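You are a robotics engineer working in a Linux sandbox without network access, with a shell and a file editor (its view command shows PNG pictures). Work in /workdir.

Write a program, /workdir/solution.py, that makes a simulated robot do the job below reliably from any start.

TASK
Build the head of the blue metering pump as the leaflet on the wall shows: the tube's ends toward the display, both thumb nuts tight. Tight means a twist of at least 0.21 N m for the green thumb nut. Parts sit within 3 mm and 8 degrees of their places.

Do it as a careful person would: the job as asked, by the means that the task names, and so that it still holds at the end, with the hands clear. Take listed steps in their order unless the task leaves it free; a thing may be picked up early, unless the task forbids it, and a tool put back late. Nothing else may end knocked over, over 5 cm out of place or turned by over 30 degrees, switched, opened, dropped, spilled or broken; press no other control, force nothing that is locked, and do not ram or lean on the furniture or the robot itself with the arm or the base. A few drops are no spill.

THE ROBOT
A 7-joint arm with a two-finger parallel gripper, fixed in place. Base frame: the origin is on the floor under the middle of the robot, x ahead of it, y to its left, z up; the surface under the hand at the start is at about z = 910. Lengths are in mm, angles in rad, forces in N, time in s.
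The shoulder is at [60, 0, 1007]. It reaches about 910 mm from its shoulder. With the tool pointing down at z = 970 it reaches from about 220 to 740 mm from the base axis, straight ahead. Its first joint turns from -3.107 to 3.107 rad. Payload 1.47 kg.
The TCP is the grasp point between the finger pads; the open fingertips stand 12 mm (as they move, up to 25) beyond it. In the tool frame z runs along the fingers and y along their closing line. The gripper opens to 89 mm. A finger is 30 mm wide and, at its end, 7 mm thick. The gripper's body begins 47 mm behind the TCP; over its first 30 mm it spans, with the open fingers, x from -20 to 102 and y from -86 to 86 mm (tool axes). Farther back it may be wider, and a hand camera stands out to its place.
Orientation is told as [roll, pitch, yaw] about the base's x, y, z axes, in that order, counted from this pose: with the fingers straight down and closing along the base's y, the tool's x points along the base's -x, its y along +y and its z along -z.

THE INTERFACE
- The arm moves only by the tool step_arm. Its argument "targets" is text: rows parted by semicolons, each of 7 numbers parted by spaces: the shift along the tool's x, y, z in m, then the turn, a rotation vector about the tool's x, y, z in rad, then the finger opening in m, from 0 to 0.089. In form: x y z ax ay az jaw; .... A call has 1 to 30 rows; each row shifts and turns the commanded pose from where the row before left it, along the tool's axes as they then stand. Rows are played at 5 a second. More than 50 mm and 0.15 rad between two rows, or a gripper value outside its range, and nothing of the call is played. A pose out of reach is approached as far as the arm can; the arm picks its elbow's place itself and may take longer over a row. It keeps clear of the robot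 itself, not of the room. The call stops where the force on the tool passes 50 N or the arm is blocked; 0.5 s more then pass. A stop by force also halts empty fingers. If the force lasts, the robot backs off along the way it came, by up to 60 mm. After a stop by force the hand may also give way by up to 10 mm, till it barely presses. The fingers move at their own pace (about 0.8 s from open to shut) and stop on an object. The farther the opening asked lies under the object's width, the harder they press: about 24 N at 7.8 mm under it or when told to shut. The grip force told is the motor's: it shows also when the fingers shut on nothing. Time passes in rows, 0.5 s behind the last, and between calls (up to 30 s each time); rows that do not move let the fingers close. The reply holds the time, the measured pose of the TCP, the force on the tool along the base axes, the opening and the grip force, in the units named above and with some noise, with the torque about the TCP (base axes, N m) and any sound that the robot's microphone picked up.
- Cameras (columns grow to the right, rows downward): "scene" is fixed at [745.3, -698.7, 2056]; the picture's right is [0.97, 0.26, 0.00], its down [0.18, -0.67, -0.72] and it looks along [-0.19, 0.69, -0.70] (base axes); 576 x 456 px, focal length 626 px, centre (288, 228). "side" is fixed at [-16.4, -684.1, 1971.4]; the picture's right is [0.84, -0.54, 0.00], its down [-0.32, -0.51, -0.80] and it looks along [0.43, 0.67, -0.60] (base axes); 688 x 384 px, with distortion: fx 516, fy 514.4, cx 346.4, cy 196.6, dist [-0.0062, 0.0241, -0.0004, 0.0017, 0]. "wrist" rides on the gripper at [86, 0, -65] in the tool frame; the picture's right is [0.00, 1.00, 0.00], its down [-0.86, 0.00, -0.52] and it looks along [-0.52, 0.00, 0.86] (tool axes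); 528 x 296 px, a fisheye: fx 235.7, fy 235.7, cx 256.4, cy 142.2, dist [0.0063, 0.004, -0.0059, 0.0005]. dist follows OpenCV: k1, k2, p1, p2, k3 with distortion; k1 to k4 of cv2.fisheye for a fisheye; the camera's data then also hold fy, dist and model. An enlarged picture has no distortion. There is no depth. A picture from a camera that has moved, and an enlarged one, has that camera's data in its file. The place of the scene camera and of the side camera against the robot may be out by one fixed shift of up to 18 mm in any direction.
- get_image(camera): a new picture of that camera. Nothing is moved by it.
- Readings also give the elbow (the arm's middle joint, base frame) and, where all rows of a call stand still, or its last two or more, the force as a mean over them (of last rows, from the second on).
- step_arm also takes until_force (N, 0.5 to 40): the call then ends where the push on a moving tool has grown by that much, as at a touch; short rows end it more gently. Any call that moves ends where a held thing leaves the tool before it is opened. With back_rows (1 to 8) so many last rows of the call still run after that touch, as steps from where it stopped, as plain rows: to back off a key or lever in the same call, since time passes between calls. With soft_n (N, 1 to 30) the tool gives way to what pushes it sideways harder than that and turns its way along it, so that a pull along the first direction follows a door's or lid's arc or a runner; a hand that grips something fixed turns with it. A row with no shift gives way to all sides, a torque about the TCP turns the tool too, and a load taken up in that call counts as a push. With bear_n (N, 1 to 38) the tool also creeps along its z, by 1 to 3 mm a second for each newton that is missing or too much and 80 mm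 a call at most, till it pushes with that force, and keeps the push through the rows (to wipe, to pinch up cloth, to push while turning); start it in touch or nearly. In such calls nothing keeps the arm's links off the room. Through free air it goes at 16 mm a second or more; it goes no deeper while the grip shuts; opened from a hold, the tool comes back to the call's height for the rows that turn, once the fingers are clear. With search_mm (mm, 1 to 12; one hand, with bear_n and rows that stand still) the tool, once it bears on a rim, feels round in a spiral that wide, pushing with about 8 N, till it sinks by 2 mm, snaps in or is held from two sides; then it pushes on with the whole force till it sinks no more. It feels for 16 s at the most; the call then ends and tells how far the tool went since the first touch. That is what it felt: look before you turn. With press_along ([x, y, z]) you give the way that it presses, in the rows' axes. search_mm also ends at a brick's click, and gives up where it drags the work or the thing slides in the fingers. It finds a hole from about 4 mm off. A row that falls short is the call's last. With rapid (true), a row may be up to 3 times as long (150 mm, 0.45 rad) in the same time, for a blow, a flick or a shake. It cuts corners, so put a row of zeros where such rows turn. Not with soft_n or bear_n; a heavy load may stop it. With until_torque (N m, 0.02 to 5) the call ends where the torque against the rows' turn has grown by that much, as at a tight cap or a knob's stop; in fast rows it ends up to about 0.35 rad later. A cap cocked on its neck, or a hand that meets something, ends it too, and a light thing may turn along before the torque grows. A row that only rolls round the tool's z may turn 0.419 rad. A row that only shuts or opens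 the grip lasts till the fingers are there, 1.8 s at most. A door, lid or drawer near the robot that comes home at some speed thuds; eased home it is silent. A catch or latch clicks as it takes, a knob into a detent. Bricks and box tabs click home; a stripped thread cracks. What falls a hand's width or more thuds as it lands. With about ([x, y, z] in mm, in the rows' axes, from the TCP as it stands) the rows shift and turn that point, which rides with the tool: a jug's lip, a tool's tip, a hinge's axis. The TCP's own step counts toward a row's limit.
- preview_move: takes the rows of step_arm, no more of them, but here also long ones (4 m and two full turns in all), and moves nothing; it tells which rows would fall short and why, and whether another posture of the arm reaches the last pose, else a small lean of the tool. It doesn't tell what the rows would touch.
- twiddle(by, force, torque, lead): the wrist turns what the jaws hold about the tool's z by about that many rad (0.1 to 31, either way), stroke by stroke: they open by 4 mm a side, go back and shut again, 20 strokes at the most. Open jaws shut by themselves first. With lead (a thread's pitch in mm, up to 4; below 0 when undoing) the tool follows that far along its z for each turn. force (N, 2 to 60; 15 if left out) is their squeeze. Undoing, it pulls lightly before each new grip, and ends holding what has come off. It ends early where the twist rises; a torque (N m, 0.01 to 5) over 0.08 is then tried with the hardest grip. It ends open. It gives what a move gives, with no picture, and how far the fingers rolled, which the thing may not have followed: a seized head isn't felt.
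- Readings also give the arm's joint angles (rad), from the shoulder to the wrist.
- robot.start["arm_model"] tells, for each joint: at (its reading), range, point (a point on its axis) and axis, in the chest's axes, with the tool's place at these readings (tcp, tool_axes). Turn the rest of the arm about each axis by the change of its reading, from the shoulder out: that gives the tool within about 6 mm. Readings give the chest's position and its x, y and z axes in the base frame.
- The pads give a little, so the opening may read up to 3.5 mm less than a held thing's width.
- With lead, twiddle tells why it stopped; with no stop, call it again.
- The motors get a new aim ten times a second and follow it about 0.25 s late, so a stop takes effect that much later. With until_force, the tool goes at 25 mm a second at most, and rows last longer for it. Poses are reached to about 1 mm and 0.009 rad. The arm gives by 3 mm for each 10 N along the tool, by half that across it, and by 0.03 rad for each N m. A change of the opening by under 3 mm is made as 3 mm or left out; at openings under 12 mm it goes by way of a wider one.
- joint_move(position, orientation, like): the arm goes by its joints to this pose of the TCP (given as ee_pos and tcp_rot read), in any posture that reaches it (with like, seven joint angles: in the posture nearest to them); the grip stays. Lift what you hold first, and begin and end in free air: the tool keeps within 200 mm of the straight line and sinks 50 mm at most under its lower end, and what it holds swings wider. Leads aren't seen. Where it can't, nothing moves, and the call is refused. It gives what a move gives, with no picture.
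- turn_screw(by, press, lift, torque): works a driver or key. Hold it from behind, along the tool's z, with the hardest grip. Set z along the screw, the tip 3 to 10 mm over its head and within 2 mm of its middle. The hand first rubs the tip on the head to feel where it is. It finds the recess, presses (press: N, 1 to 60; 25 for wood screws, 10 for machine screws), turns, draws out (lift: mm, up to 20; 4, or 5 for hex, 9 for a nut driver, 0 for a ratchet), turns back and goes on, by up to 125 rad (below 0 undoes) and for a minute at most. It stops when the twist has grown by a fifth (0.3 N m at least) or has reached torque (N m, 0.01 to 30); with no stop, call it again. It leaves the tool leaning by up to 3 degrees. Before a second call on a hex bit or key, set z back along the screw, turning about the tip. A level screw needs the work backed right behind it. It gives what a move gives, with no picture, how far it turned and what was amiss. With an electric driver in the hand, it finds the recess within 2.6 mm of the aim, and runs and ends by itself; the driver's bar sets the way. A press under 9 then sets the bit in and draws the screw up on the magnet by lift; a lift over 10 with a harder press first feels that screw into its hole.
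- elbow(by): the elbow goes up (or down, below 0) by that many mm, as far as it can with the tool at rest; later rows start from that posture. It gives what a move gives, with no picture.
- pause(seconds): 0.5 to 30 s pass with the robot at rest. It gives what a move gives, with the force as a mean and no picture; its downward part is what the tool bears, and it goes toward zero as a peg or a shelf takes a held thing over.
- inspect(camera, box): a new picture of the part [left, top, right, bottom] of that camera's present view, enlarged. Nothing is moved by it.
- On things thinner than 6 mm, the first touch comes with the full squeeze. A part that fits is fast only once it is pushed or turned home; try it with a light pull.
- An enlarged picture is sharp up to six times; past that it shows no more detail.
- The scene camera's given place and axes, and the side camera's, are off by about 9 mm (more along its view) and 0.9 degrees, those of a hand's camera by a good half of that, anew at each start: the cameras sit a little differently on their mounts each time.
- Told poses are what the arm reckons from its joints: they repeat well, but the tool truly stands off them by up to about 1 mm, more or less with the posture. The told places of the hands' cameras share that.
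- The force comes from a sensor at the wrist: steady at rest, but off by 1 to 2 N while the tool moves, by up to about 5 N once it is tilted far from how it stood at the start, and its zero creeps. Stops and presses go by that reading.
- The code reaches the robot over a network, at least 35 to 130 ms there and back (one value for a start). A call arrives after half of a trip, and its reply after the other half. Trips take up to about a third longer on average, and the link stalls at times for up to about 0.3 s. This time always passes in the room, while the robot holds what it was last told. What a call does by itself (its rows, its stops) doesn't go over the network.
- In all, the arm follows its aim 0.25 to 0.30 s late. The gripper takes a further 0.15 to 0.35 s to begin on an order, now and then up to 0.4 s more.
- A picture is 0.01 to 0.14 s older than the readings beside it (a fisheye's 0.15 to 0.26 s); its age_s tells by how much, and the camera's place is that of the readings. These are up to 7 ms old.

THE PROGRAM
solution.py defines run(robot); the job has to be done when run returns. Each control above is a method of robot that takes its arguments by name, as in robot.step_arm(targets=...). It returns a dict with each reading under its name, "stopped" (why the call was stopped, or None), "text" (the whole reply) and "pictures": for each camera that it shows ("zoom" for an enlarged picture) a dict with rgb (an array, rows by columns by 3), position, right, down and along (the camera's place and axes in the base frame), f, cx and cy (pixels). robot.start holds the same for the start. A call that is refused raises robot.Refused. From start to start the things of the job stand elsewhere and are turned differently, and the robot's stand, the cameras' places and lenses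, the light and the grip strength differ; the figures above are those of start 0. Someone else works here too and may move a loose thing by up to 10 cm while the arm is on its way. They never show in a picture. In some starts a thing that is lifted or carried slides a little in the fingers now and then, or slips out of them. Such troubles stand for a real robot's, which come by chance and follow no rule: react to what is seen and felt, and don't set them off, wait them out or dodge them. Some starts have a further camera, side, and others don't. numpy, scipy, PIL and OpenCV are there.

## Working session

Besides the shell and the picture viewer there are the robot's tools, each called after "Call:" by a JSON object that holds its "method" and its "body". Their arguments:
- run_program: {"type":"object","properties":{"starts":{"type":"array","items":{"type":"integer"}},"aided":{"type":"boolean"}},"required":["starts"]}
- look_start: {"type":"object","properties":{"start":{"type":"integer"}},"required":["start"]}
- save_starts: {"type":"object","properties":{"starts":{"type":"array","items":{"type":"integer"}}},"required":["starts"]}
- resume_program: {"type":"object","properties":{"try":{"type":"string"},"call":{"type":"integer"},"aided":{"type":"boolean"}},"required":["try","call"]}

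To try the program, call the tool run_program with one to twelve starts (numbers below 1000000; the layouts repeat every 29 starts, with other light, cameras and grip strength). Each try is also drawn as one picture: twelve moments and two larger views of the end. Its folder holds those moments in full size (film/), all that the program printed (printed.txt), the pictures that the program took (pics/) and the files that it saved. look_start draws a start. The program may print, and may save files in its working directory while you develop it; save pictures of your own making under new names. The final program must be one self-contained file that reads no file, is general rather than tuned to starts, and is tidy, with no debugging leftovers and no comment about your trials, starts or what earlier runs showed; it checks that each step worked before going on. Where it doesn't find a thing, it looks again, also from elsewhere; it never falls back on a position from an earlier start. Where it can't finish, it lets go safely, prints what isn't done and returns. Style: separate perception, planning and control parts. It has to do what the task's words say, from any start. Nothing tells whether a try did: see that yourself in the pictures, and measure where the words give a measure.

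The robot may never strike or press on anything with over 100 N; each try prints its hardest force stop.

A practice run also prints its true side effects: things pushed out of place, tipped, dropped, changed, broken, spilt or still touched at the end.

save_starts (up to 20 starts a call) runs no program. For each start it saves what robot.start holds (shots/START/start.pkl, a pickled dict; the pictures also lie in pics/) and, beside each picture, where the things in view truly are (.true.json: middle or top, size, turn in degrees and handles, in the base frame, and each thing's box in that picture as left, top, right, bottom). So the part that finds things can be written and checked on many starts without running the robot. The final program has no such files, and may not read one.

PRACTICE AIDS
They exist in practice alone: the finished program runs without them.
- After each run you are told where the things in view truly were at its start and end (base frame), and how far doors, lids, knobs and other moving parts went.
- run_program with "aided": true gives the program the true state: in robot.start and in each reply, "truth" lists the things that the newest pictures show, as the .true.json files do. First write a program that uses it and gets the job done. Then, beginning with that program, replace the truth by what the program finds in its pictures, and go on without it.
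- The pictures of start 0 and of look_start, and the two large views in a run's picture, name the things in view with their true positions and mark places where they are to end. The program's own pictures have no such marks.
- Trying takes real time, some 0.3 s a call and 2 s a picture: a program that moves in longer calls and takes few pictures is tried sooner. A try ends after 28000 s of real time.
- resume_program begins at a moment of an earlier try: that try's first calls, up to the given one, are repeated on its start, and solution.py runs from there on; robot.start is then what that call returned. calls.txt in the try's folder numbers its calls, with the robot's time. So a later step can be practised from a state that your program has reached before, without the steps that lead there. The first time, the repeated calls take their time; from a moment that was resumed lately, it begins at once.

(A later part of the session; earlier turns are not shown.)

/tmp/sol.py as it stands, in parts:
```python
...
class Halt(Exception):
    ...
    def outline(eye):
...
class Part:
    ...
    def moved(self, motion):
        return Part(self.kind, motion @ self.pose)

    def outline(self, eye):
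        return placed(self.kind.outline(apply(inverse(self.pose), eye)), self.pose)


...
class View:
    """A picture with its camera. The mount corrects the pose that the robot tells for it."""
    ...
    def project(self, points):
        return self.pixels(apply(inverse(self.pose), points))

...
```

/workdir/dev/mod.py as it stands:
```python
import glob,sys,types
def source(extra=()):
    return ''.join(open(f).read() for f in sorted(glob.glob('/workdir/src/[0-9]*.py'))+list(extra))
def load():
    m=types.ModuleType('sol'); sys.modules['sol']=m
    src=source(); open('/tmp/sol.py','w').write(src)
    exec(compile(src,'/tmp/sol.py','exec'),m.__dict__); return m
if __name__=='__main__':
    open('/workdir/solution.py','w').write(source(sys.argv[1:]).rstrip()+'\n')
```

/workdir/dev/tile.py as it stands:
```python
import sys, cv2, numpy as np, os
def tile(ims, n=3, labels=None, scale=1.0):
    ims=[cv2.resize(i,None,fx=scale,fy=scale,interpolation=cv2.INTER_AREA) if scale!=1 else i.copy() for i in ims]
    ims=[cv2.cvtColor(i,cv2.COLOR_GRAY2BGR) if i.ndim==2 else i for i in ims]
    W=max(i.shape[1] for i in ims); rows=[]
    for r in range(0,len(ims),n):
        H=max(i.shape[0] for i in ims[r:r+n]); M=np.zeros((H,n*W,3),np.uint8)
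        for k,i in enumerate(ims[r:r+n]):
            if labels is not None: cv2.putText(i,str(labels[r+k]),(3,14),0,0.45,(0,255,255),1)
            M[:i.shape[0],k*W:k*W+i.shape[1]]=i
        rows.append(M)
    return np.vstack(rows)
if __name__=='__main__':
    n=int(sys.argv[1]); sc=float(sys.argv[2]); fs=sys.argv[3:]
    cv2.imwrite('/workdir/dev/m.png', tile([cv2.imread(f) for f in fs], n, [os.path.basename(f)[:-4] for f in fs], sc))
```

Call:
{"method": "run_program", "body": {"starts": [1,2,3,4,5,6,7,8,9,10,11,12]}}

```text
start 1: the program ran to its end; ended at 1134 s after 507 calls; force stops 0; side effects: none; picture: runs/023_start1/film.png
truly, at the start (base frame, mm): yellow pump rotor middle [146.0, 487.0, 924.0], turned 25.0 degrees; pump roller middle [253.0, 541.0, 919.0], turned -35.0 degrees; pump roller middle [355.0, 319.0, 919.0], turned -131.0 degrees; pump roller middle [502.0, 267.0, 919.0], turned -103.0 degrees; pump roller middle [338.0, 257.0, 919.0], turned 52.0 degrees; red tube cassette middle [240.0, 334.0, 925.0], turned -130.0 degrees; clear pump cover middle [272.0, 666.0, 931.0], turned -65.0 degrees; green thumb nut middle [470.0, 196.0, 918.0], turned 86.0 degrees; green thumb nut middle [402.0, 560.0, 918.0], turned -25.0 degrees; metering pump middle [350.0, 449.0, 971.0], turned -45.0 degrees
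truly, at the end (base frame, mm): yellow pump rotor middle [350.0, 449.0, 992.0], turned 45.0 degrees; pump roller middle [335.0, 464.0, 997.0], turned -22.0 degrees; pump roller middle [366.0, 464.0, 997.0], turned -150.0 degrees; pump roller middle [366.0, 433.0, 997.0], turned 57.0 degrees; pump roller middle [335.0, 433.0, 997.0], turned 123.0 degrees; red tube cassette middle [351.0, 449.0, 993.0], turned -45.0 degrees; clear pump cover middle [350.0, 448.0, 1011.0], turned -45.0 degrees; green thumb nut middle [313.0, 486.0, 1022.0], turned 112.0 degrees; green thumb nut middle [387.0, 411.0, 1022.0], turned -32.0 degrees; metering pump middle [350.0, 449.0, 971.0], turned -45.0 degrees; medium measuring cylinder middle [544.0, 587.0, 1010.0], turned -45.0 degrees; cover rest middle [272.0, 666.0, 919.0], turned -65.0 degrees; kitchen scale tare button middle [388.0, 692.0, 929.0], slid to -0.0 (shut 0.0, open 2.0); leaflet middle [572.0, 834.0, 1285.0], turned -45.0 degrees; kitchen scale middle [410.0, 792.0, 919.0], turned -45.0 degrees
truly, parts that move: kitchen scale tare button slides from 0 (shut) to 2 (open) mm: -0 at the start, -0 to -0 on the way, -0 at the end; top wide drawer slides from 0 (shut) to 420 (open) mm: 0 at the start, 0 to 0 on the way, 0 at the end; middle wide drawer slides from 0 (shut) to 420 (open) mm: 0 at the start, 0 to 0 on the way, 0 at the end
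thumb nut: it is no longer where it lay | thumb nut: it is no longer where it lay | thumb nut: it is no longer where it lay | thumb nut: the hand was stopped on its way | thumb nut: it is no longer where it lay | thumb nut: it is no longer where it lay | thumb nut: it is no longer where it lay | thumb nut: it is no longer where it lay | The pump head is built.

start 2: the program ran to its end; ended at 813 s after 414 calls; force stops 0; side effects: none; picture: runs/023_start2/film.png
truly, at the start (base frame, mm): yellow pump rotor middle [9.0, 507.0, 924.0], turned 171.0 degrees; pump roller middle [435.0, 364.0, 919.0], turned -136.0 degrees; pump roller middle [143.0, 499.0, 919.0], turned -78.0 degrees; pump roller middle [258.0, 418.0, 919.0], turned -86.0 degrees; pump roller middle [175.0, 322.0, 919.0], turned 44.0 degrees; red tube cassette middle [66.0, 671.0, 925.0], turned -144.0 degrees; clear pump cover middle [192.0, 752.0, 931.0], turned -72.0 degrees; green thumb nut middle [246.0, 291.0, 918.0], turned -48.0 degrees; green thumb nut middle [139.0, 430.0, 918.0], turned 96.0 degrees; dirty beaker middle [509.0, 382.0, 946.0], turned 15.0 degrees; metering pump middle [244.0, 555.0, 971.0], turned -45.0 degrees
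truly, at the end (base frame, mm): yellow pump rotor middle [244.0, 555.0, 992.0], turned -135.0 degrees; pump roller middle [259.0, 539.0, 997.0], turned 152.0 degrees; pump roller middle [259.0, 571.0, 997.0], turned 175.0 degrees; pump roller middle [228.0, 571.0, 997.0], turned -71.0 degrees; pump roller middle [228.0, 539.0, 997.0], turned 92.0 degrees; red tube cassette middle [245.0, 556.0, 993.0], turned -45.0 degrees; clear pump cover middle [244.0, 555.0, 1011.0], turned -45.0 degrees; green thumb nut middle [246.0, 291.0, 918.0], turned -48.0 degrees; green thumb nut middle [281.0, 518.0, 1022.0], turned 33.0 degrees; metering pump middle [244.0, 555.0, 971.0], turned -45.0 degrees; dirty beaker middle [509.0, 382.0, 946.0], turned 15.0 degrees
truly, parts that move: kitchen scale tare button slides from 0 (shut) to 2 (open) mm: -0 at the start, -0 to -0 on the way, -0 at the end
thumb nut: it is no longer where it lay | thumb nut: it is no longer where it lay | thumb nut: it is no longer where it lay | thumb nut: it is no longer where it lay | thumb nut: it is no longer where it lay | thumb nut: it is no longer where it lay | thumb nut: it is no longer where it lay | Not finished: gave up on the thumb nut.

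start 3: the program ran to its end; ended at 696 s after 243 calls; force stops 0; side effects: none; picture: runs/023_start3/film.png
truly, at the start (base frame, mm): yellow pump rotor middle [418.0, 147.0, 924.0], turned -87.0 degrees; pump roller middle [397.0, 350.0, 919.0], turned 157.0 degrees; pump roller middle [522.0, 140.0, 919.0], turned -159.0 degrees; pump roller middle [395.0, 50.0, 919.0], turned -176.0 degrees; pump roller middle [475.0, 381.0, 919.0], turned 134.0 degrees; red tube cassette middle [448.0, 482.0, 925.0], turned -28.0 degrees; clear pump cover middle [593.0, 453.0, 931.0], turned -97.0 degrees; green thumb nut middle [678.0, 117.0, 918.0], turned 9.0 degrees; green thumb nut middle [584.0, 155.0, 918.0], turned 141.0 degrees; dirty beaker middle [580.0, -40.0, 946.0], turned -30.0 degrees
truly, at the end (base frame, mm): yellow pump rotor middle [515.0, 269.0, 992.0], turned 90.0 degrees; pump roller middle [493.0, 269.0, 997.0], turned 71.0 degrees; pump roller middle [515.0, 291.0, 997.0], turned 15.0 degrees; pump roller middle [515.0, 248.0, 997.0], turned -83.0 degrees; pump roller middle [537.0, 269.0, 997.0], turned 108.0 degrees; red tube cassette middle [516.0, 270.0, 993.0], turned -91.0 degrees; clear pump cover middle [515.0, 269.0, 1011.0], turned -90.0 degrees; green thumb nut middle [515.0, 323.0, 1022.0], turned 21.0 degrees; green thumb nut middle [515.0, 217.0, 1022.0], turned 63.0 degrees; metering pump middle [515.0, 270.0, 971.0], turned -90.0 degrees; cover rest middle [593.0, 453.0, 919.0], turned -97.0 degrees; medium measuring cylinder middle [750.0, 230.0, 1010.0], turned -90.0 degrees; kitchen scale tare button middle [714.0, 415.0, 929.0], slid to -0.0 (shut 0.0, open 2.0); dirty beaker middle [580.0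, -40.0, 946.0], turned -30.0 degrees; leaflet middle [945.0, 385.0, 1285.0], turned -90.0 degrees
truly, parts that move: kitchen scale tare button slides from 0 (shut) to 2 (open) mm: -0 at the start, -0 to -0 on the way, -0 at the end; top wide drawer slides from 0 (shut) to 420 (open) mm: 0 at the start, 0 to 0 on the way, 0 at the end; middle wide drawer slides from 0 (shut) to 420 (open) mm: 0 at the start, 0 to 0 on the way, 0 at the end
thumb nut: it is no longer where it lay | The pump head is built.

start 4: the program ran to its end; ended at 763 s after 279 calls; force stops 0; side effects: none; picture: runs/023_start4/film.png
truly, at the start (base frame, mm): yellow pump rotor middle [309.0, 296.0, 924.0], turned 25.0 degrees; pump roller middle [289.0, 380.0, 919.0], turned 73.0 degrees; pump roller middle [379.0, 101.0, 919.0], turned 178.0 degrees; pump roller middle [495.0, -9.0, 919.0], turned -100.0 degrees; pump roller middle [366.0, 165.0, 919.0], turned -168.0 degrees; red tube cassette middle [398.0, 442.0, 925.0], turned 94.0 degrees; clear pump cover middle [570.0, 411.0, 931.0], turned -79.0 degrees; green thumb nut middle [584.0, 266.0, 918.0], turned -69.0 degrees; green thumb nut middle [364.0, -50.0, 918.0], turned 111.0 degrees; metering pump middle [465.0, 220.0, 971.0], turned -90.0 degrees; dirty beaker middle [530.0, -90.0, 946.0], turned -30.0 degrees
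truly, at the end (base frame, mm): yellow pump rotor middle [466.0, 220.0, 992.0], turned 0.0 degrees; pump roller middle [466.0, 198.0, 997.0], turned 108.0 degrees; pump roller middle [466.0, 241.0, 997.0], turned 28.0 degrees; pump roller middle [443.0, 220.0, 997.0], turned -98.0 degrees; pump roller middle [488.0, 220.0, 997.0], turned -125.0 degrees; red tube cassette middle [467.0, 219.0, 993.0], turned -90.0 degrees; clear pump cover middle [465.0, 219.0, 1011.0], turned -90.0 degrees; green thumb nut middle [465.0, 167.0, 1022.0], turned -51.0 degrees; green thumb nut middle [465.0, 273.0, 1022.0], turned 132.0 degrees; metering pump middle [465.0, 220.0, 971.0], turned -90.0 degrees; medium measuring cylinder middle [700.0, 180.0, 1010.0], turned -90.0 degrees; cover rest middle [570.0, 411.0, 919.0], turned -79.0 degrees; kitchen scale tare button middle [664.0, 365.0, 929.0], slid to -0.0 (shut 0.0, open 2.0); leaflet middle [895.0, 335.0, 1285.0], turned -90.0 degrees; kitchen scale middle [750.0, 420.0, 919.0], turned -90.0 degrees; reagent bottle cap middle [850.0, 160.0, 1040.0], turned -98.0 degrees
truly, parts that move: kitchen scale tare button slides from 0 (shut) to 2 (open) mm: -0 at the start, -0 to -0 on the way, -0 at the end; middle wide drawer slides from 0 (shut) to 420 (open) mm: 0 at the start, 0 to 0 on the way, 0 at the end
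thumb nut: it is not between the fingers | thumb nut: it is no longer where it lay | The pump head is built.

start 5: the program ran to its end; ended at 638 s after 195 calls; force stops 0; side effects: none; picture: runs/023_start5/film.png
truly, at the start (base frame, mm): yellow pump rotor middle [323.0, 462.0, 924.0], turned 113.0 degrees; pump roller middle [394.0, 355.0, 919.0], turned -143.0 degrees; pump roller middle [417.0, 53.0, 919.0], turned 3.0 degrees; pump roller middle [391.0, 261.0, 919.0], turned -3.0 degrees; pump roller middle [334.0, 225.0, 919.0], turned 166.0 degrees; red tube cassette middle [468.0, 468.0, 925.0], turned 33.0 degrees; clear pump cover middle [611.0, 444.0, 931.0], turned -96.0 degrees; green thumb nut middle [368.0, 123.0, 918.0], turned -28.0 degrees; green thumb nut middle [531.0, 123.0, 918.0], turned 90.0 degrees; dirty beaker middle [580.0, -40.0, 946.0], turned -30.0 degrees; metering pump middle [515.0, 270.0, 971.0], turned -90.0 degrees
truly, at the end (base frame, mm): yellow pump rotor middle [515.0, 269.0, 992.0], turned 179.0 degrees; pump roller middle [515.0, 291.0, 997.0], turned 160.0 degrees; pump roller middle [515.0, 248.0, 997.0], turned 96.0 degrees; pump roller middle [537.0, 269.0, 997.0], turned -88.0 degrees; pump roller middle [493.0, 269.0, 997.0], turned 73.0 degrees; red tube cassette middle [516.0, 270.0, 993.0], turned -90.0 degrees; clear pump cover middle [515.0, 271.0, 1011.0], turned -91.0 degrees; green thumb nut middle [515.0, 323.0, 1022.0], turned -6.0 degrees; green thumb nut middle [515.0, 217.0, 1022.0], turned 170.0 degrees; metering pump middle [515.0, 270.0, 971.0], turned -90.0 degrees; cover rest middle [611.0, 444.0, 919.0], turned -96.0 degrees; medium measuring cylinder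 middle [750.0, 230.0, 1010.0], turned -90.0 degrees; kitchen scale tare button middle [714.0, 415.0, 929.0], slid to -0.0 (shut 0.0, open 2.0); dirty beaker middle [580.0, -40.0, 946.0], turned -30.0 degrees; leaflet middle [945.0, 385.0, 1285.0], turned -90.0 degrees
truly, parts that move: kitchen scale tare button slides from 0 (shut) to 2 (open) mm: -0 at the start, -0 to -0 on the way, -0 at the end; top wide drawer slides from 0 (shut) to 420 (open) mm: 0 at the start, 0 to 0 on the way, 0 at the end; middle wide drawer slides from 0 (shut) to 420 (open) mm: 0 at the start, 0 to 0 on the way, 0 at the end
The pump head is built.

start 6: the program ran to its end; ended at 914 s after 500 calls; force stops 0; side effects: none; picture: runs/023_start6/film.png
truly, at the start (base frame, mm): yellow pump rotor middle [295.0, 271.0, 924.0], turned 84.0 degrees; pump roller middle [353.0, 205.0, 919.0], turned -10.0 degrees; pump roller middle [464.0, 10.0, 919.0], turned -142.0 degrees; pump roller middle [376.0, 247.0, 919.0], turned 69.0 degrees; pump roller middle [332.0, 85.0, 919.0], turned -104.0 degrees; red tube cassette middle [494.0, 395.0, 925.0], turned -115.0 degrees; clear pump cover middle [641.0, 264.0, 931.0], turned -92.0 degrees; green thumb nut middle [637.0, 39.0, 918.0], turned 68.0 degrees; green thumb nut middle [419.0, 98.0, 918.0], turned -111.0 degrees; dirty beaker middle [580.0, -140.0, 946.0], turned -30.0 degrees; metering pump middle [515.0, 170.0, 971.0], turned -90.0 degrees
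truly, at the end (base frame, mm): yellow pump rotor middle [515.0, 170.0, 992.0], turned 89.0 degrees; pump roller middle [516.0, 192.0, 997.0], turned 16.0 degrees; pump roller middle [494.0, 170.0, 997.0], turned -79.0 degrees; pump roller middle [537.0, 169.0, 997.0], turned 101.0 degrees; pump roller middle [515.0, 147.0, 997.0], turned -46.0 degrees; red tube cassette middle [517.0, 169.0, 993.0], turned -90.0 degrees; clear pump cover middle [516.0, 170.0, 1011.0], turned -90.0 degrees; green thumb nut middle [515.0, 117.0, 1022.0], turned 47.0 degrees; green thumb nut middle [690.0, 102.0, 924.0], turned -97.0 degrees; metering pump middle [515.0, 170.0, 971.0], turned -90.0 degrees; medium measuring cylinder middle [750.0, 130.0, 1010.0], turned -90.0 degrees; cover rest middle [641.0, 264.0, 919.0], turned -92.0 degrees; kitchen scale tare button middle [714.0, 315.0, 929.0], slid to -0.0 (shut 0.0, open 2.0); dirty beaker middle [580.0, -140.0, 946.0], turned -30.0 degrees; reagent bottle cap middle [900.0, 110.0, 1040.0], turned -98.0 degrees
truly, parts that move: kitchen scale tare button slides from 0 (shut) to 2 (open) mm: -0 at the start, -0 to -0 on the way, -0 at the end
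thumb nut: it is not seen at its seat | thumb nut: it is not seen at its seat | thumb nut: none was found on the bench | thumb nut: none was found on the bench | thumb nut: none was found on the bench | thumb nut: none was found on the bench | thumb nut: none was found on the bench | thumb nut: none was found on the bench | thumb nut: none was found on the bench | Not finished: gave up on the thumb nut.

start 7: the program ran to its end; ended at 815 s after 313 calls; force stops 0; side effects: none; picture: runs/023_start7/film.png
truly, at the start (base frame, mm): yellow pump rotor middle [337.0, 421.0, 924.0], turned -147.0 degrees; pump roller middle [549.0, 82.0, 919.0], turned -166.0 degrees; pump roller middle [350.0, 113.0, 919.0], turned -87.0 degrees; pump roller middle [473.0, 137.0, 919.0], turned 104.0 degrees; pump roller middle [333.0, 152.0, 919.0], turned 137.0 degrees; red tube cassette middle [476.0, 461.0, 925.0], turned -96.0 degrees; clear pump cover middle [604.0, 438.0, 931.0], turned -77.0 degrees; green thumb nut middle [402.0, 281.0, 918.0], turned -59.0 degrees; green thumb nut middle [650.0, 217.0, 918.0], turned -106.0 degrees; metering pump middle [515.0, 270.0, 971.0], turned -90.0 degrees
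truly, at the end (base frame, mm): yellow pump rotor middle [515.0, 269.0, 992.0], turned -180.0 degrees; pump roller middle [515.0, 291.0, 997.0], turned -73.0 degrees; pump roller middle [515.0, 247.0, 997.0], turned -24.0 degrees; pump roller middle [537.0, 269.0, 997.0], turned -98.0 degrees; pump roller middle [493.0, 269.0, 997.0], turned -137.0 degrees; red tube cassette middle [516.0, 269.0, 993.0], turned -90.0 degrees; clear pump cover middle [515.0, 269.0, 1011.0], turned -90.0 degrees; green thumb nut middle [515.0, 217.0, 1022.0], turned 131.0 degrees; green thumb nut middle [515.0, 323.0, 1022.0], turned -64.0 degrees; metering pump middle [515.0, 270.0, 971.0], turned -90.0 degrees; cover rest middle [604.0, 438.0, 919.0], turned -77.0 degrees; medium measuring cylinder middle [750.0, 230.0, 1010.0], turned -90.0 degrees; kitchen scale tare button middle [714.0, 415.0, 929.0], slid to -0.0 (shut 0.0, open 2.0); dirty beaker middle [580.0, -40.0, 946.0], turned -30.0 degrees; leaflet middle [945.0, 385.0, 1285.0], turned -90.0 degrees
truly, parts that move: kitchen scale tare button slides from 0 (shut) to 2 (open) mm: -0 at the start, -0 to -0 on the way, -0 at the end; top wide drawer slides from 0 (shut) to 420 (open) mm: 0 at the start, 0 to 0 on the way, 0 at the end; middle wide drawer slides from 0 (shut) to 420 (open) mm: 0 at the start, 0 to 0 on the way, 0 at the end
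thumb nut: it is no longer where it lay | thumb nut: it is no longer where it lay | thumb nut: it is no longer where it lay | The pump head is built.

start 8: the program ran to its end; ended at 616 s after 197 calls; force stops 0; side effects: none; picture: runs/023_start8/film.png
truly, at the start (base frame, mm): yellow pump rotor middle [333.0, 249.0, 924.0], turned 72.0 degrees; pump roller middle [330.0, 136.0, 919.0], turned -150.0 degrees; pump roller middle [460.0, 52.0, 919.0], turned -143.0 degrees; pump roller middle [351.0, 178.0, 919.0], turned 173.0 degrees; pump roller middle [548.0, 18.0, 919.0], turned -65.0 degrees; red tube cassette middle [473.0, 427.0, 925.0], turned 10.0 degrees; clear pump cover middle [614.0, 354.0, 931.0], turned -108.0 degrees; green thumb nut middle [611.0, -8.0, 918.0], turned 45.0 degrees; green thumb nut middle [392.0, 116.0, 918.0], turned -168.0 degrees; metering pump middle [515.0, 170.0, 971.0], turned -90.0 degrees
truly, at the end (base frame, mm): yellow pump rotor middle [515.0, 169.0, 992.0], turned 90.0 degrees; pump roller middle [515.0, 147.0, 997.0], turned -90.0 degrees; pump roller middle [537.0, 169.0, 997.0], turned -169.0 degrees; pump roller middle [493.0, 169.0, 997.0], turned -153.0 degrees; pump roller middle [515.0, 191.0, 997.0], turned 83.0 degrees; red tube cassette middle [516.0, 170.0, 993.0], turned -90.0 degrees; clear pump cover middle [515.0, 170.0, 1011.0], turned -90.0 degrees; green thumb nut middle [515.0, 223.0, 1022.0], turned 56.0 degrees; green thumb nut middle [515.0, 117.0, 1022.0], turned -158.0 degrees; metering pump middle [515.0, 170.0, 971.0], turned -90.0 degrees; medium measuring cylinder middle [750.0, 130.0, 1010.0], turned -90.0 degrees; cover rest middle [614.0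, 354.0, 919.0], turned -108.0 degrees; kitchen scale tare button middle [714.0, 315.0, 929.0], slid to -0.0 (shut 0.0, open 2.0); leaflet middle [945.0, 285.0, 1285.0], turned -90.0 degrees; kitchen scale middle [800.0, 370.0, 919.0], turned -90.0 degrees; reagent bottle cap middle [900.0, 110.0, 1040.0], turned -98.0 degrees
truly, parts that move: kitchen scale tare button slides from 0 (shut) to 2 (open) mm: -0 at the start, -0 to -0 on the way, -0 at the end; top wide drawer slides from 0 (shut) to 420 (open) mm: 0 at the start, 0 to 0 on the way, 0 at the end; middle wide drawer slides from 0 (shut) to 420 (open) mm: 0 at the start, 0 to 0 on the way, 0 at the end
The pump head is built.

start 9: the program ran to its end; ended at 865 s after 358 calls; force stops 0; side effects: none; picture: runs/023_start9/film.png
truly, at the start (base frame, mm): yellow pump rotor middle [302.0, 310.0, 924.0], turned 98.0 degrees; pump roller middle [382.0, -96.0, 919.0], turned -11.0 degrees; pump roller middle [314.0, 6.0, 919.0], turned 180.0 degrees; pump roller middle [403.0, 192.0, 919.0], turned -141.0 degrees; pump roller middle [357.0, 67.0, 919.0], turned -172.0 degrees; red tube cassette middle [462.0, 312.0, 925.0], turned -149.0 degrees; clear pump cover middle [594.0, 346.0, 931.0], turned -93.0 degrees; green thumb nut middle [368.0, -155.0, 918.0], turned 120.0 degrees; green thumb nut middle [334.0, -48.0, 918.0], turned 154.0 degrees; metering pump middle [515.0, 120.0, 971.0], turned -90.0 degrees; medium measuring cylinder middle [750.0, 80.0, 1010.0], turned -90.0 degrees
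truly, at the end (base frame, mm): yellow pump rotor middle [515.0, 119.0, 992.0], turned 90.0 degrees; pump roller middle [514.0, 97.0, 997.0], turned 74.0 degrees; pump roller middle [492.0, 120.0, 997.0], turned -89.0 degrees; pump roller middle [536.0, 120.0, 997.0], turned 129.0 degrees; pump roller middle [515.0, 141.0, 997.0], turned -48.0 degrees; red tube cassette middle [516.0, 120.0, 993.0], turned -90.0 degrees; clear pump cover middle [514.0, 119.0, 1011.0], turned 90.0 degrees; green thumb nut middle [515.0, 173.0, 1022.0], turned 172.0 degrees; green thumb nut middle [515.0, 67.0, 1022.0], turned -178.0 degrees; metering pump middle [515.0, 120.0, 971.0], turned -90.0 degrees; medium measuring cylinder middle [750.0, 80.0, 1010.0], turned -90.0 degrees; cover rest middle [594.0, 346.0, 919.0], turned -93.0 degrees; kitchen scale tare button middle [714.0, 265.0, 929.0], slid to -0.0 (shut 0.0, open 2.0); leaflet middle [945.0, 235.0, 1285.0], turned -90.0 degrees; kitchen scale middle [800.0, 320.0, 919.0], turned -90.0 degrees; reagent bottle cap middle [900.0, 60.0, 1040.0], turned -98.0 degrees
truly, parts that move: kitchen scale tare button slides from 0 (shut) to 2 (open) mm: -0 at the start, -0 to -0 on the way, -0 at the end; top wide drawer slides from 0 (shut) to 420 (open) mm: 0 at the start, 0 to 0 on the way, 0 at the end; middle wide drawer slides from 0 (shut) to 420 (open) mm: 0 at the start, 0 to 0 on the way, 0 at the end
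thumb nut: it is no longer where it lay | thumb nut: it is no longer where it lay | thumb nut: it is no longer where it lay | thumb nut: it is no longer where it lay | The pump head is built.

start 10: the program ran to its end; ended at 627 s after 397 calls; force stops 0; side effects: none; picture: runs/023_start10/film.png
truly, at the start (base frame, mm): yellow pump rotor middle [236.0, 372.0, 924.0], turned 145.0 degrees; pump roller middle [485.0, 58.0, 919.0], turned 71.0 degrees; pump roller middle [341.0, 88.0, 919.0], turned 92.0 degrees; pump roller middle [369.0, -42.0, 919.0], turned -126.0 degrees; pump roller middle [291.0, 97.0, 919.0], turned 170.0 degrees; red tube cassette middle [372.0, 359.0, 925.0], turned 22.0 degrees; clear pump cover middle [523.0, 383.0, 931.0], turned -90.0 degrees; green thumb nut middle [587.0, 138.0, 918.0], turned -11.0 degrees; green thumb nut middle [292.0, 189.0, 918.0], turned 176.0 degrees; metering pump middle [465.0, 170.0, 971.0], turned -90.0 degrees; cover rest middle [523.0, 383.0, 919.0], turned -90.0 degrees
truly, at the end (base frame, mm): yellow pump rotor middle [466.0, 170.0, 992.0], turned -179.0 degrees; pump roller middle [487.0, 170.0, 997.0], turned 39.0 degrees; pump roller middle [466.0, 191.0, 997.0], turned -176.0 degrees; pump roller middle [466.0, 148.0, 997.0], turned -42.0 degrees; pump roller middle [444.0, 169.0, 997.0], turned 165.0 degrees; red tube cassette middle [467.0, 170.0, 993.0], turned -90.0 degrees; clear pump cover middle [466.0, 170.0, 1011.0], turned 90.0 degrees; green thumb nut middle [587.0, 138.0, 918.0], turned -11.0 degrees; green thumb nut middle [292.0, 189.0, 918.0], turned 176.0 degrees; medium measuring cylinder middle [700.0, 130.0, 1010.0], turned -90.0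 degrees; metering pump middle [465.0, 170.0, 971.0], turned -90.0 degrees; reagent bottle cap middle [850.0, 110.0, 1040.0], turned -98.0 degrees; kitchen scale tare button middle [664.0, 315.0, 929.0], slid to -0.0 (shut 0.0, open 2.0); leaflet middle [895.0, 285.0, 1285.0], turned -90.0 degrees; red-capped buffer bottle middle [850.0, 110.0, 979.0], turned -98.0 degrees; dirty beaker middle [530.0, -140.0, 946.0], turned -30.0 degrees
truly, parts that move: kitchen scale tare button slides from 0 (shut) to 2 (open) mm: -0 at the start, -0 to -0 on the way, -0 at the end
thumb nut: it is no longer where it lay | thumb nut: it is no longer where it lay | thumb nut: it is no longer where it lay | thumb nut: it is no longer where it lay | thumb nut: it is no longer where it lay | thumb nut: it is no longer where it lay | thumb nut: it is no longer where it lay | Not finished: gave up on the thumb nut.

start 11: the program ran to its end; ended at 771 s after 283 calls; force stops 0; side effects: none; picture: runs/023_start11/film.png
truly, at the start (base frame, mm): yellow pump rotor middle [318.0, 333.0, 924.0], turned -162.0 degrees; pump roller middle [363.0, 94.0, 919.0], turned -23.0 degrees; pump roller middle [394.0, 145.0, 919.0], turned -21.0 degrees; pump roller middle [454.0, 102.0, 919.0], turned -55.0 degrees; pump roller middle [480.0, -18.0, 919.0], turned -19.0 degrees; red tube cassette middle [463.0, 389.0, 925.0], turned 83.0 degrees; clear pump cover middle [611.0, 436.0, 931.0], turned -94.0 degrees; green thumb nut middle [505.0, 100.0, 918.0], turned 22.0 degrees; green thumb nut middle [409.0, -3.0, 918.0], turned -66.0 degrees; metering pump middle [515.0, 220.0, 971.0], turned -90.0 degrees; cover rest middle [611.0, 436.0, 919.0], turned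 -94.0 degrees; medium measuring cylinder middle [750.0, 180.0, 1010.0], turned -90.0 degrees
truly, at the end (base frame, mm): yellow pump rotor middle [515.0, 219.0, 992.0], turned 180.0 degrees; pump roller middle [493.0, 219.0, 997.0], turned 41.0 degrees; pump roller middle [515.0, 241.0, 997.0], turned 45.0 degrees; pump roller middle [537.0, 220.0, 997.0], turned -82.0 degrees; pump roller middle [515.0, 198.0, 997.0], turned 77.0 degrees; red tube cassette middle [516.0, 220.0, 993.0], turned -90.0 degrees; clear pump cover middle [515.0, 220.0, 1011.0], turned -90.0 degrees; green thumb nut middle [515.0, 167.0, 1022.0], turned 95.0 degrees; green thumb nut middle [515.0, 273.0, 1022.0], turned -56.0 degrees; metering pump middle [515.0, 220.0, 971.0], turned -90.0 degrees; medium measuring cylinder middle [750.0, 180.0, 1010.0], turned -90.0 degrees; cover rest middle [611.0, 436.0, 919.0], turned -94.0 degrees; kitchen scale tare button middle [714.0, 365.0, 929.0], slid to -0.0 (shut 0.0, open 2.0); leaflet middle [945.0, 335.0, 1285.0], turned -90.0 degrees; kitchen scale middle [800.0, 420.0, 919.0], turned -90.0 degrees; reagent bottle cap middle [900.0, 160.0, 1040.0], turned -98.0 degrees
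truly, parts that move: kitchen scale tare button slides from 0 (shut) to 2 (open) mm: -0 at the start, -0 to -0 on the way, -0 at the end
roller: it is not between the fingers | roller: it is not between the fingers | The pump head is built.

start 12: the program ran to its end; ended at 512 s after 326 calls; force stops 3, the hardest at 50 N; side effects: none; picture: runs/023_start12/film.png
truly, at the start (base frame, mm): yellow pump rotor middle [360.0, 188.0, 924.0], turned -126.0 degrees; pump roller middle [458.0, 238.0, 919.0], turned -73.0 degrees; pump roller middle [506.0, -61.0, 919.0], turned 66.0 degrees; pump roller middle [437.0, -7.0, 919.0], turned 65.0 degrees; pump roller middle [360.0, 54.0, 919.0], turned 146.0 degrees; red tube cassette middle [492.0, 366.0, 925.0], turned 77.0 degrees; clear pump cover middle [612.0, 309.0, 931.0], turned -82.0 degrees; green thumb nut middle [692.0, 170.0, 918.0], turned -152.0 degrees; green thumb nut middle [653.0, 64.0, 918.0], turned 69.0 degrees; metering pump middle [515.0, 120.0, 971.0], turned -90.0 degrees; cover rest middle [612.0, 309.0, 919.0], turned -82.0 degrees; kitchen scale tare button middle [714.0, 265.0, 929.0], slid to -0.0 (shut 0.0, open 2.0); medium measuring cylinder middle [750.0, 80.0, 1010.0], turned -90.0 degrees
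truly, at the end (base frame, mm): yellow pump rotor middle [553.0, -29.0, 992.0], turned -161.0 degrees; pump roller middle [561.0, -50.0, 997.0], turned -169.0 degrees; pump roller middle [477.0, -80.0, 919.0], turned 57.0 degrees; pump roller middle [574.0, -22.0, 997.0], turned 180.0 degrees; pump roller middle [424.0, 75.0, 920.0], turned 90.0 degrees; red tube cassette middle [492.0, 366.0, 925.0], turned 77.0 degrees; clear pump cover middle [612.0, 309.0, 931.0], turned -82.0 degrees; green thumb nut middle [692.0, 170.0, 918.0], turned -152.0 degrees; green thumb nut middle [653.0, 64.0, 918.0], turned 69.0 degrees; metering pump middle [553.0, -29.0, 971.0], turned -163.0 degrees; dirty beaker middle [580.0, -190.0, 946.0], turned -30.0 degrees; medium measuring cylinder middle [750.0, 80.0, 1010.0], turned -90.0 degrees
truly, parts that move: kitchen scale tare button slides from 0 (shut) to 2 (open) mm: -0 at the start, -0 to -0 on the way, -0 at the end
roller: it slipped out of the fingers | roller: the hand was stopped on its way | roller: it is no longer where it lay | roller: the hand was stopped on its way | roller: the hand was stopped on its way | roller: it is no longer where it lay | roller: it is no longer where it lay | Not finished: gave up on the roller.
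```

```bash
cd /workdir && cut -c1-250 runs/023_start12/log.txt | sed -n '/slipped/,$p' | grep -v "calibrate" | sed 's/; cas.*//' | head -32; grep -B8 -m1 slipped runs/023_start12/log.txt | cut -c1-200; echo; grep -B14 -m1 "not seen at" runs/023_start6/log.txt | cut -c1-200;  grep -h "LOW ELBOW" runs/023_*/log.txt | head
```

```text
roller: it slipped out of the fingers; looking again
#93 t=149.2 let_go  at [421.5 83.1 1023.1 y-169 l-0]
#94 t=151.5 survey  at [421.3 82.6 1210.3 y-169 l-0]
  #130 map_bench: pump [514.6 119.4 978.3 y-0 l-0] rol[423.6 74.7 919.8 y2 l90]; rol[506.3 -60.8 919.4 y-0 l-0]
#130 t=187.5 install roller at [490.2 112.5 1123.7 y-56 l-0]
  #130 plan_transfer: hand=[506.3 -60.8 943.7 y180 l0] wind=0.14 head=338 room=15.0 seat=[492.6 119.4 1021.6 y-120 l0]
  #131 t=208.4 step  STOP=stopped in row 25: the force on the tool passed its limit at 50 N (the  [507.6, -55.0, 1002.9] w=44.5 F=[0.0, 0.1, 0.4]
roller: the hand was stopped on its way; looking again
#131 t=208.4 let_go  at [507.6 -55.0 1002.9 y-180 l0]
#132 t=210.8 survey  at [506.9 -54.9 1209.2 y-180 l0]
  #168 map_bench: pump [552.7 -29.8 978.1 y-73 l-0] rol[423.3 76.0 919.6 y87 l90]; rol[476.5 -80.4 919.1 y0 l-0]
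#168 t=247.2 install roller at [527.8 -28.1 1125.7 y-75 l0]
  #168 plan_transfer: hand=[472.8 -81.4 944.1 y-165 l9] wind=0.46 head=390 room=-2.3 seat=[542.5 -8.9 1022.1 y-178 l9]
  #168 plan_route: top=1125 room=3.4
  #170 locate: roller off=[  1.66 -18.67  -0.01] at [478.16 -99.08 919.07] agree=0.21
roller: it is no longer where it lay; looking again
#170 t=269.6 let_go  at [472.7 -79.3 997.5 y-165 l9]
#171 t=272.3 survey  at [473.4 -80.3 1208.0 y-165 l9]
  #207 map_bench: pump [552.5 -29.9 978.1 y-73 l0] rol[423.9 75.4 919.6 y88 l90]; rol[476.5 -80.8 919.1 y0 l-0]
#207 t=308.8 install roller at [527.3 -28.2 1124.7 y-75 l0]
  #207 plan_transfer: hand=[472.9 -81.8 944.2 y-165 l9] wind=0.46 head=390 room=-2.3 seat=[542.3 -9.0 1022.2 y-178 l9]
  #207 plan_route: top=1124 room=3.4
  #208 t=329.2 step  STOP=stopped in row 20: the force on the tool passed its limit at 50 N (the  [472.7, -82.6, 997.9] w=31.2 F=[-0.4, -0.3, 0.1]
roller: the hand was stopped on its way; looking again
#208 t=329.2 let_go  at [472.7 -82.6 997.9 y-165 l8]
#209 t=331.6 survey  at [472.8 -82.8 1210.3 y-165 l8]
  #245 map_bench: pump [552.4 -29.9 978.2 y-73 l0] rol[423.2 75.8 919.7 y88 l90]; rol[476.6 -80.4 919.2 y0 l-0]
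#245 t=368.2 install roller at [526.7 -28.4 1123.9 y-74 l0]
  #245 plan_transfer: hand=[472.9 -81.4 944.2 y-165 l9] wind=0.46 head=390 room=-2.3 seat=[542.2 -9.0 1022.2 y-178 l9]
  #245 plan_route: top=1124 room=3.5
  #246 t=388.9 step  STOP=stopped in row 20: the force on the tool passed its limit at 50 N (the  [471.7, -81.0, 997.7] w=30.4 F=[-0.8, 0.4, 1.4]
roller: the hand was stopped on its way; looking again
  #79 find_in_hand: roller change=[-0.05 -0.11  0.12] [ 0.   -0.08  0.  ] agree=0.76
  #86 refine: roller off=[-0.11  0.27  0.16] agree=0.87
#86 t=135.2 install roller at [514.5 141.2 1069.0 y-90 l-0]
  #86 plan_transfer: hand=[359.2 53.3 943.1 y150 l0] wind=-0.70 head=417 room=15.0 seat=[492.9 119.5 1021.8 y-120 l-0]
  #88 locate: roller off=[1.04 0.06 0.15] at [360.2   53.39 918.95] agree=0.94
  #91 refine: roller off=[ 0.   -0.14  0.14] agree=0.84
#92 t=146.8 insert roller at [360.5 53.6 942.3 y151 l0]
  #93 t=149.2 step  STOP=stopped in row 9: the held thing left the tool  [421.5, 83.1, 1023.1] w=8.4 F=[-0.2, -0.1, 0.4]
roller: it slipped out of the fingers; looking again

#155 t=248.1 install thumb nut at [514.8 181.9 1072.4 y-90 l0]
  #155 plan_transfer: hand=[408.5 95.7 940.2 y-165 l26] wind=-0.01 head=492 room=15.0 seat=[504.5 114.0 1044.5 y-165 l26]
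  #157 locate: thumb nut off=[-0.2  -0.5   0.08] at [418.87  98.   917.54] agree=0.68
  #160 refine: thumb nut off=[-0.28  0.04  0.04] agree=0.51
#161 t=259.1 insert thumb nut at [408.8 95.0 940.4 y-165 l26]
  #163 fit: plate change=[-0.16 -0.38  0.12] -0.11 n=72 agree=1.00
  #164 find_in_hand: thumb nut change=[ 3.58 -0.08 -1.39] [ -0.01 -14.19  -0.03] agree=0.75
  #168 t=270.5 step until_force=5 STOP=stopped in row 11: the force on the tool changed by as much as was ask  [501.6, 112.8, 1059.8] w=27.6 F=[1.1, -1.1, -1.8]
  #169 t=275.1 step bear_n=6 search_mm=3 STOP=stopped in row 2: it sank and bears again, or is held from two sides  [509.0, 114.0, 1058.0] w=27.6 F=[1.1, -1.1, -1.5]
  #170 t=276.5 step soft_n=1.5 STOP=None  [509.0, 114.0, 1058.0] w=27.6 F=[0.9, -1.1, -1.5]
  #171 t=278.2 step until_force=5 STOP=stopped in row 5: the force on the tool changed by as much as was aske  [509.0, 114.0, 1058.0] w=27.6 F=[0.6, -1.0, -1.4]
  #172 t=282.4 step bear_n=6 search_mm=3 STOP=stopped in row 2: it sank and bears again, or is held from two sides  [526.5, 118.1, 1042.3] w=27.6 F=[1.0, -1.1, -1.1]
  #173 t=283.8 step soft_n=1.5 STOP=None  [526.5, 118.1, 1042.3] w=27.6 F=[0.9, -1.0, -1.3]
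  #177 refine: thumb nut off=[-0.24  0.14  0.01] agree=0.10
thumb nut: it is not seen at its seat; looking again
  LOW ELBOW 139 [216.1, 224.0, 1126.0]
```

```bash
cd /workdir && cat > dev/rec.py <<'EOF'
import mod,pickle,numpy as np,cv2,glob,sys,time
from tile import tile
S=mod.load(); K={k.name:k for k in S.KINDS}
np.set_printoptions(precision=2,suppress=True,linewidth=200)
def view(d):
    v=S.View.__new__(S.View); v.__dict__.update(d); v.rgb=cv2.imdecode(d['rgb'],1).astype(np.float32); return v
def un(x): return S.Part(K[x[1]],x[2]) if isinstance(x,tuple) and len(x)==3 and isinstance(x[0],str) else x
def recs(run): return pickle.load(open(f'/workdir/runs/{run}/recs.pkl','rb'))
def draw(v,parts,crop=None,size=320):
    im=np.clip(v.rgb[...,::-1]*1.2,0,255).astype(np.uint8).copy(); px=v.project(parts[0].outline(v.eye)[:,:3])
    c=(px.max(0)+px.min(0))/2; h=crop or max((px.max(0)-px.min(0)).max()*0.7,30); s=size/2/h
    im=cv2.warpAffine(im,np.array([[s,0,size/2-s*c[0]],[0,s,size/2-s*c[1]]]),(size,size),flags=cv2.INTER_CUBIC)
    for p,col in zip(parts,[(255,0,255),(0,255,255),(255,255,0)]):
        for q in (v.project(p.outline(v.eye)[:,:3])-c)*s+size/2: cv2.circle(im,(int(q[0]*16),int(q[1]*16)),16,col,-1,cv2.LINE_AA,4)
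    return im
EOF
cd dev && python3 - <<'EOF'
from rec import *
ims=[];lab=[]
for run in ('023_start10','023_start2','023_start4','023_start11'):
    k=0
    for n,name,v,a,o in recs(run):
        if name=='survey' : continue
        p=un(o[0])
        if o[1]<0.55 and k<2 and p.kind.name in('thumb nut','roller'):
            if name=='find_in_hand': p=p.moved(v['hand'])
            ims.append(draw(view(v),[p])); lab.append(f'{run[4:]} {n} {name[:6]} {o[1]:.2f}'); k+=1
cv2.imwrite('m.png',tile(ims,4,lab))
EOF
```

```text
(no output)
```

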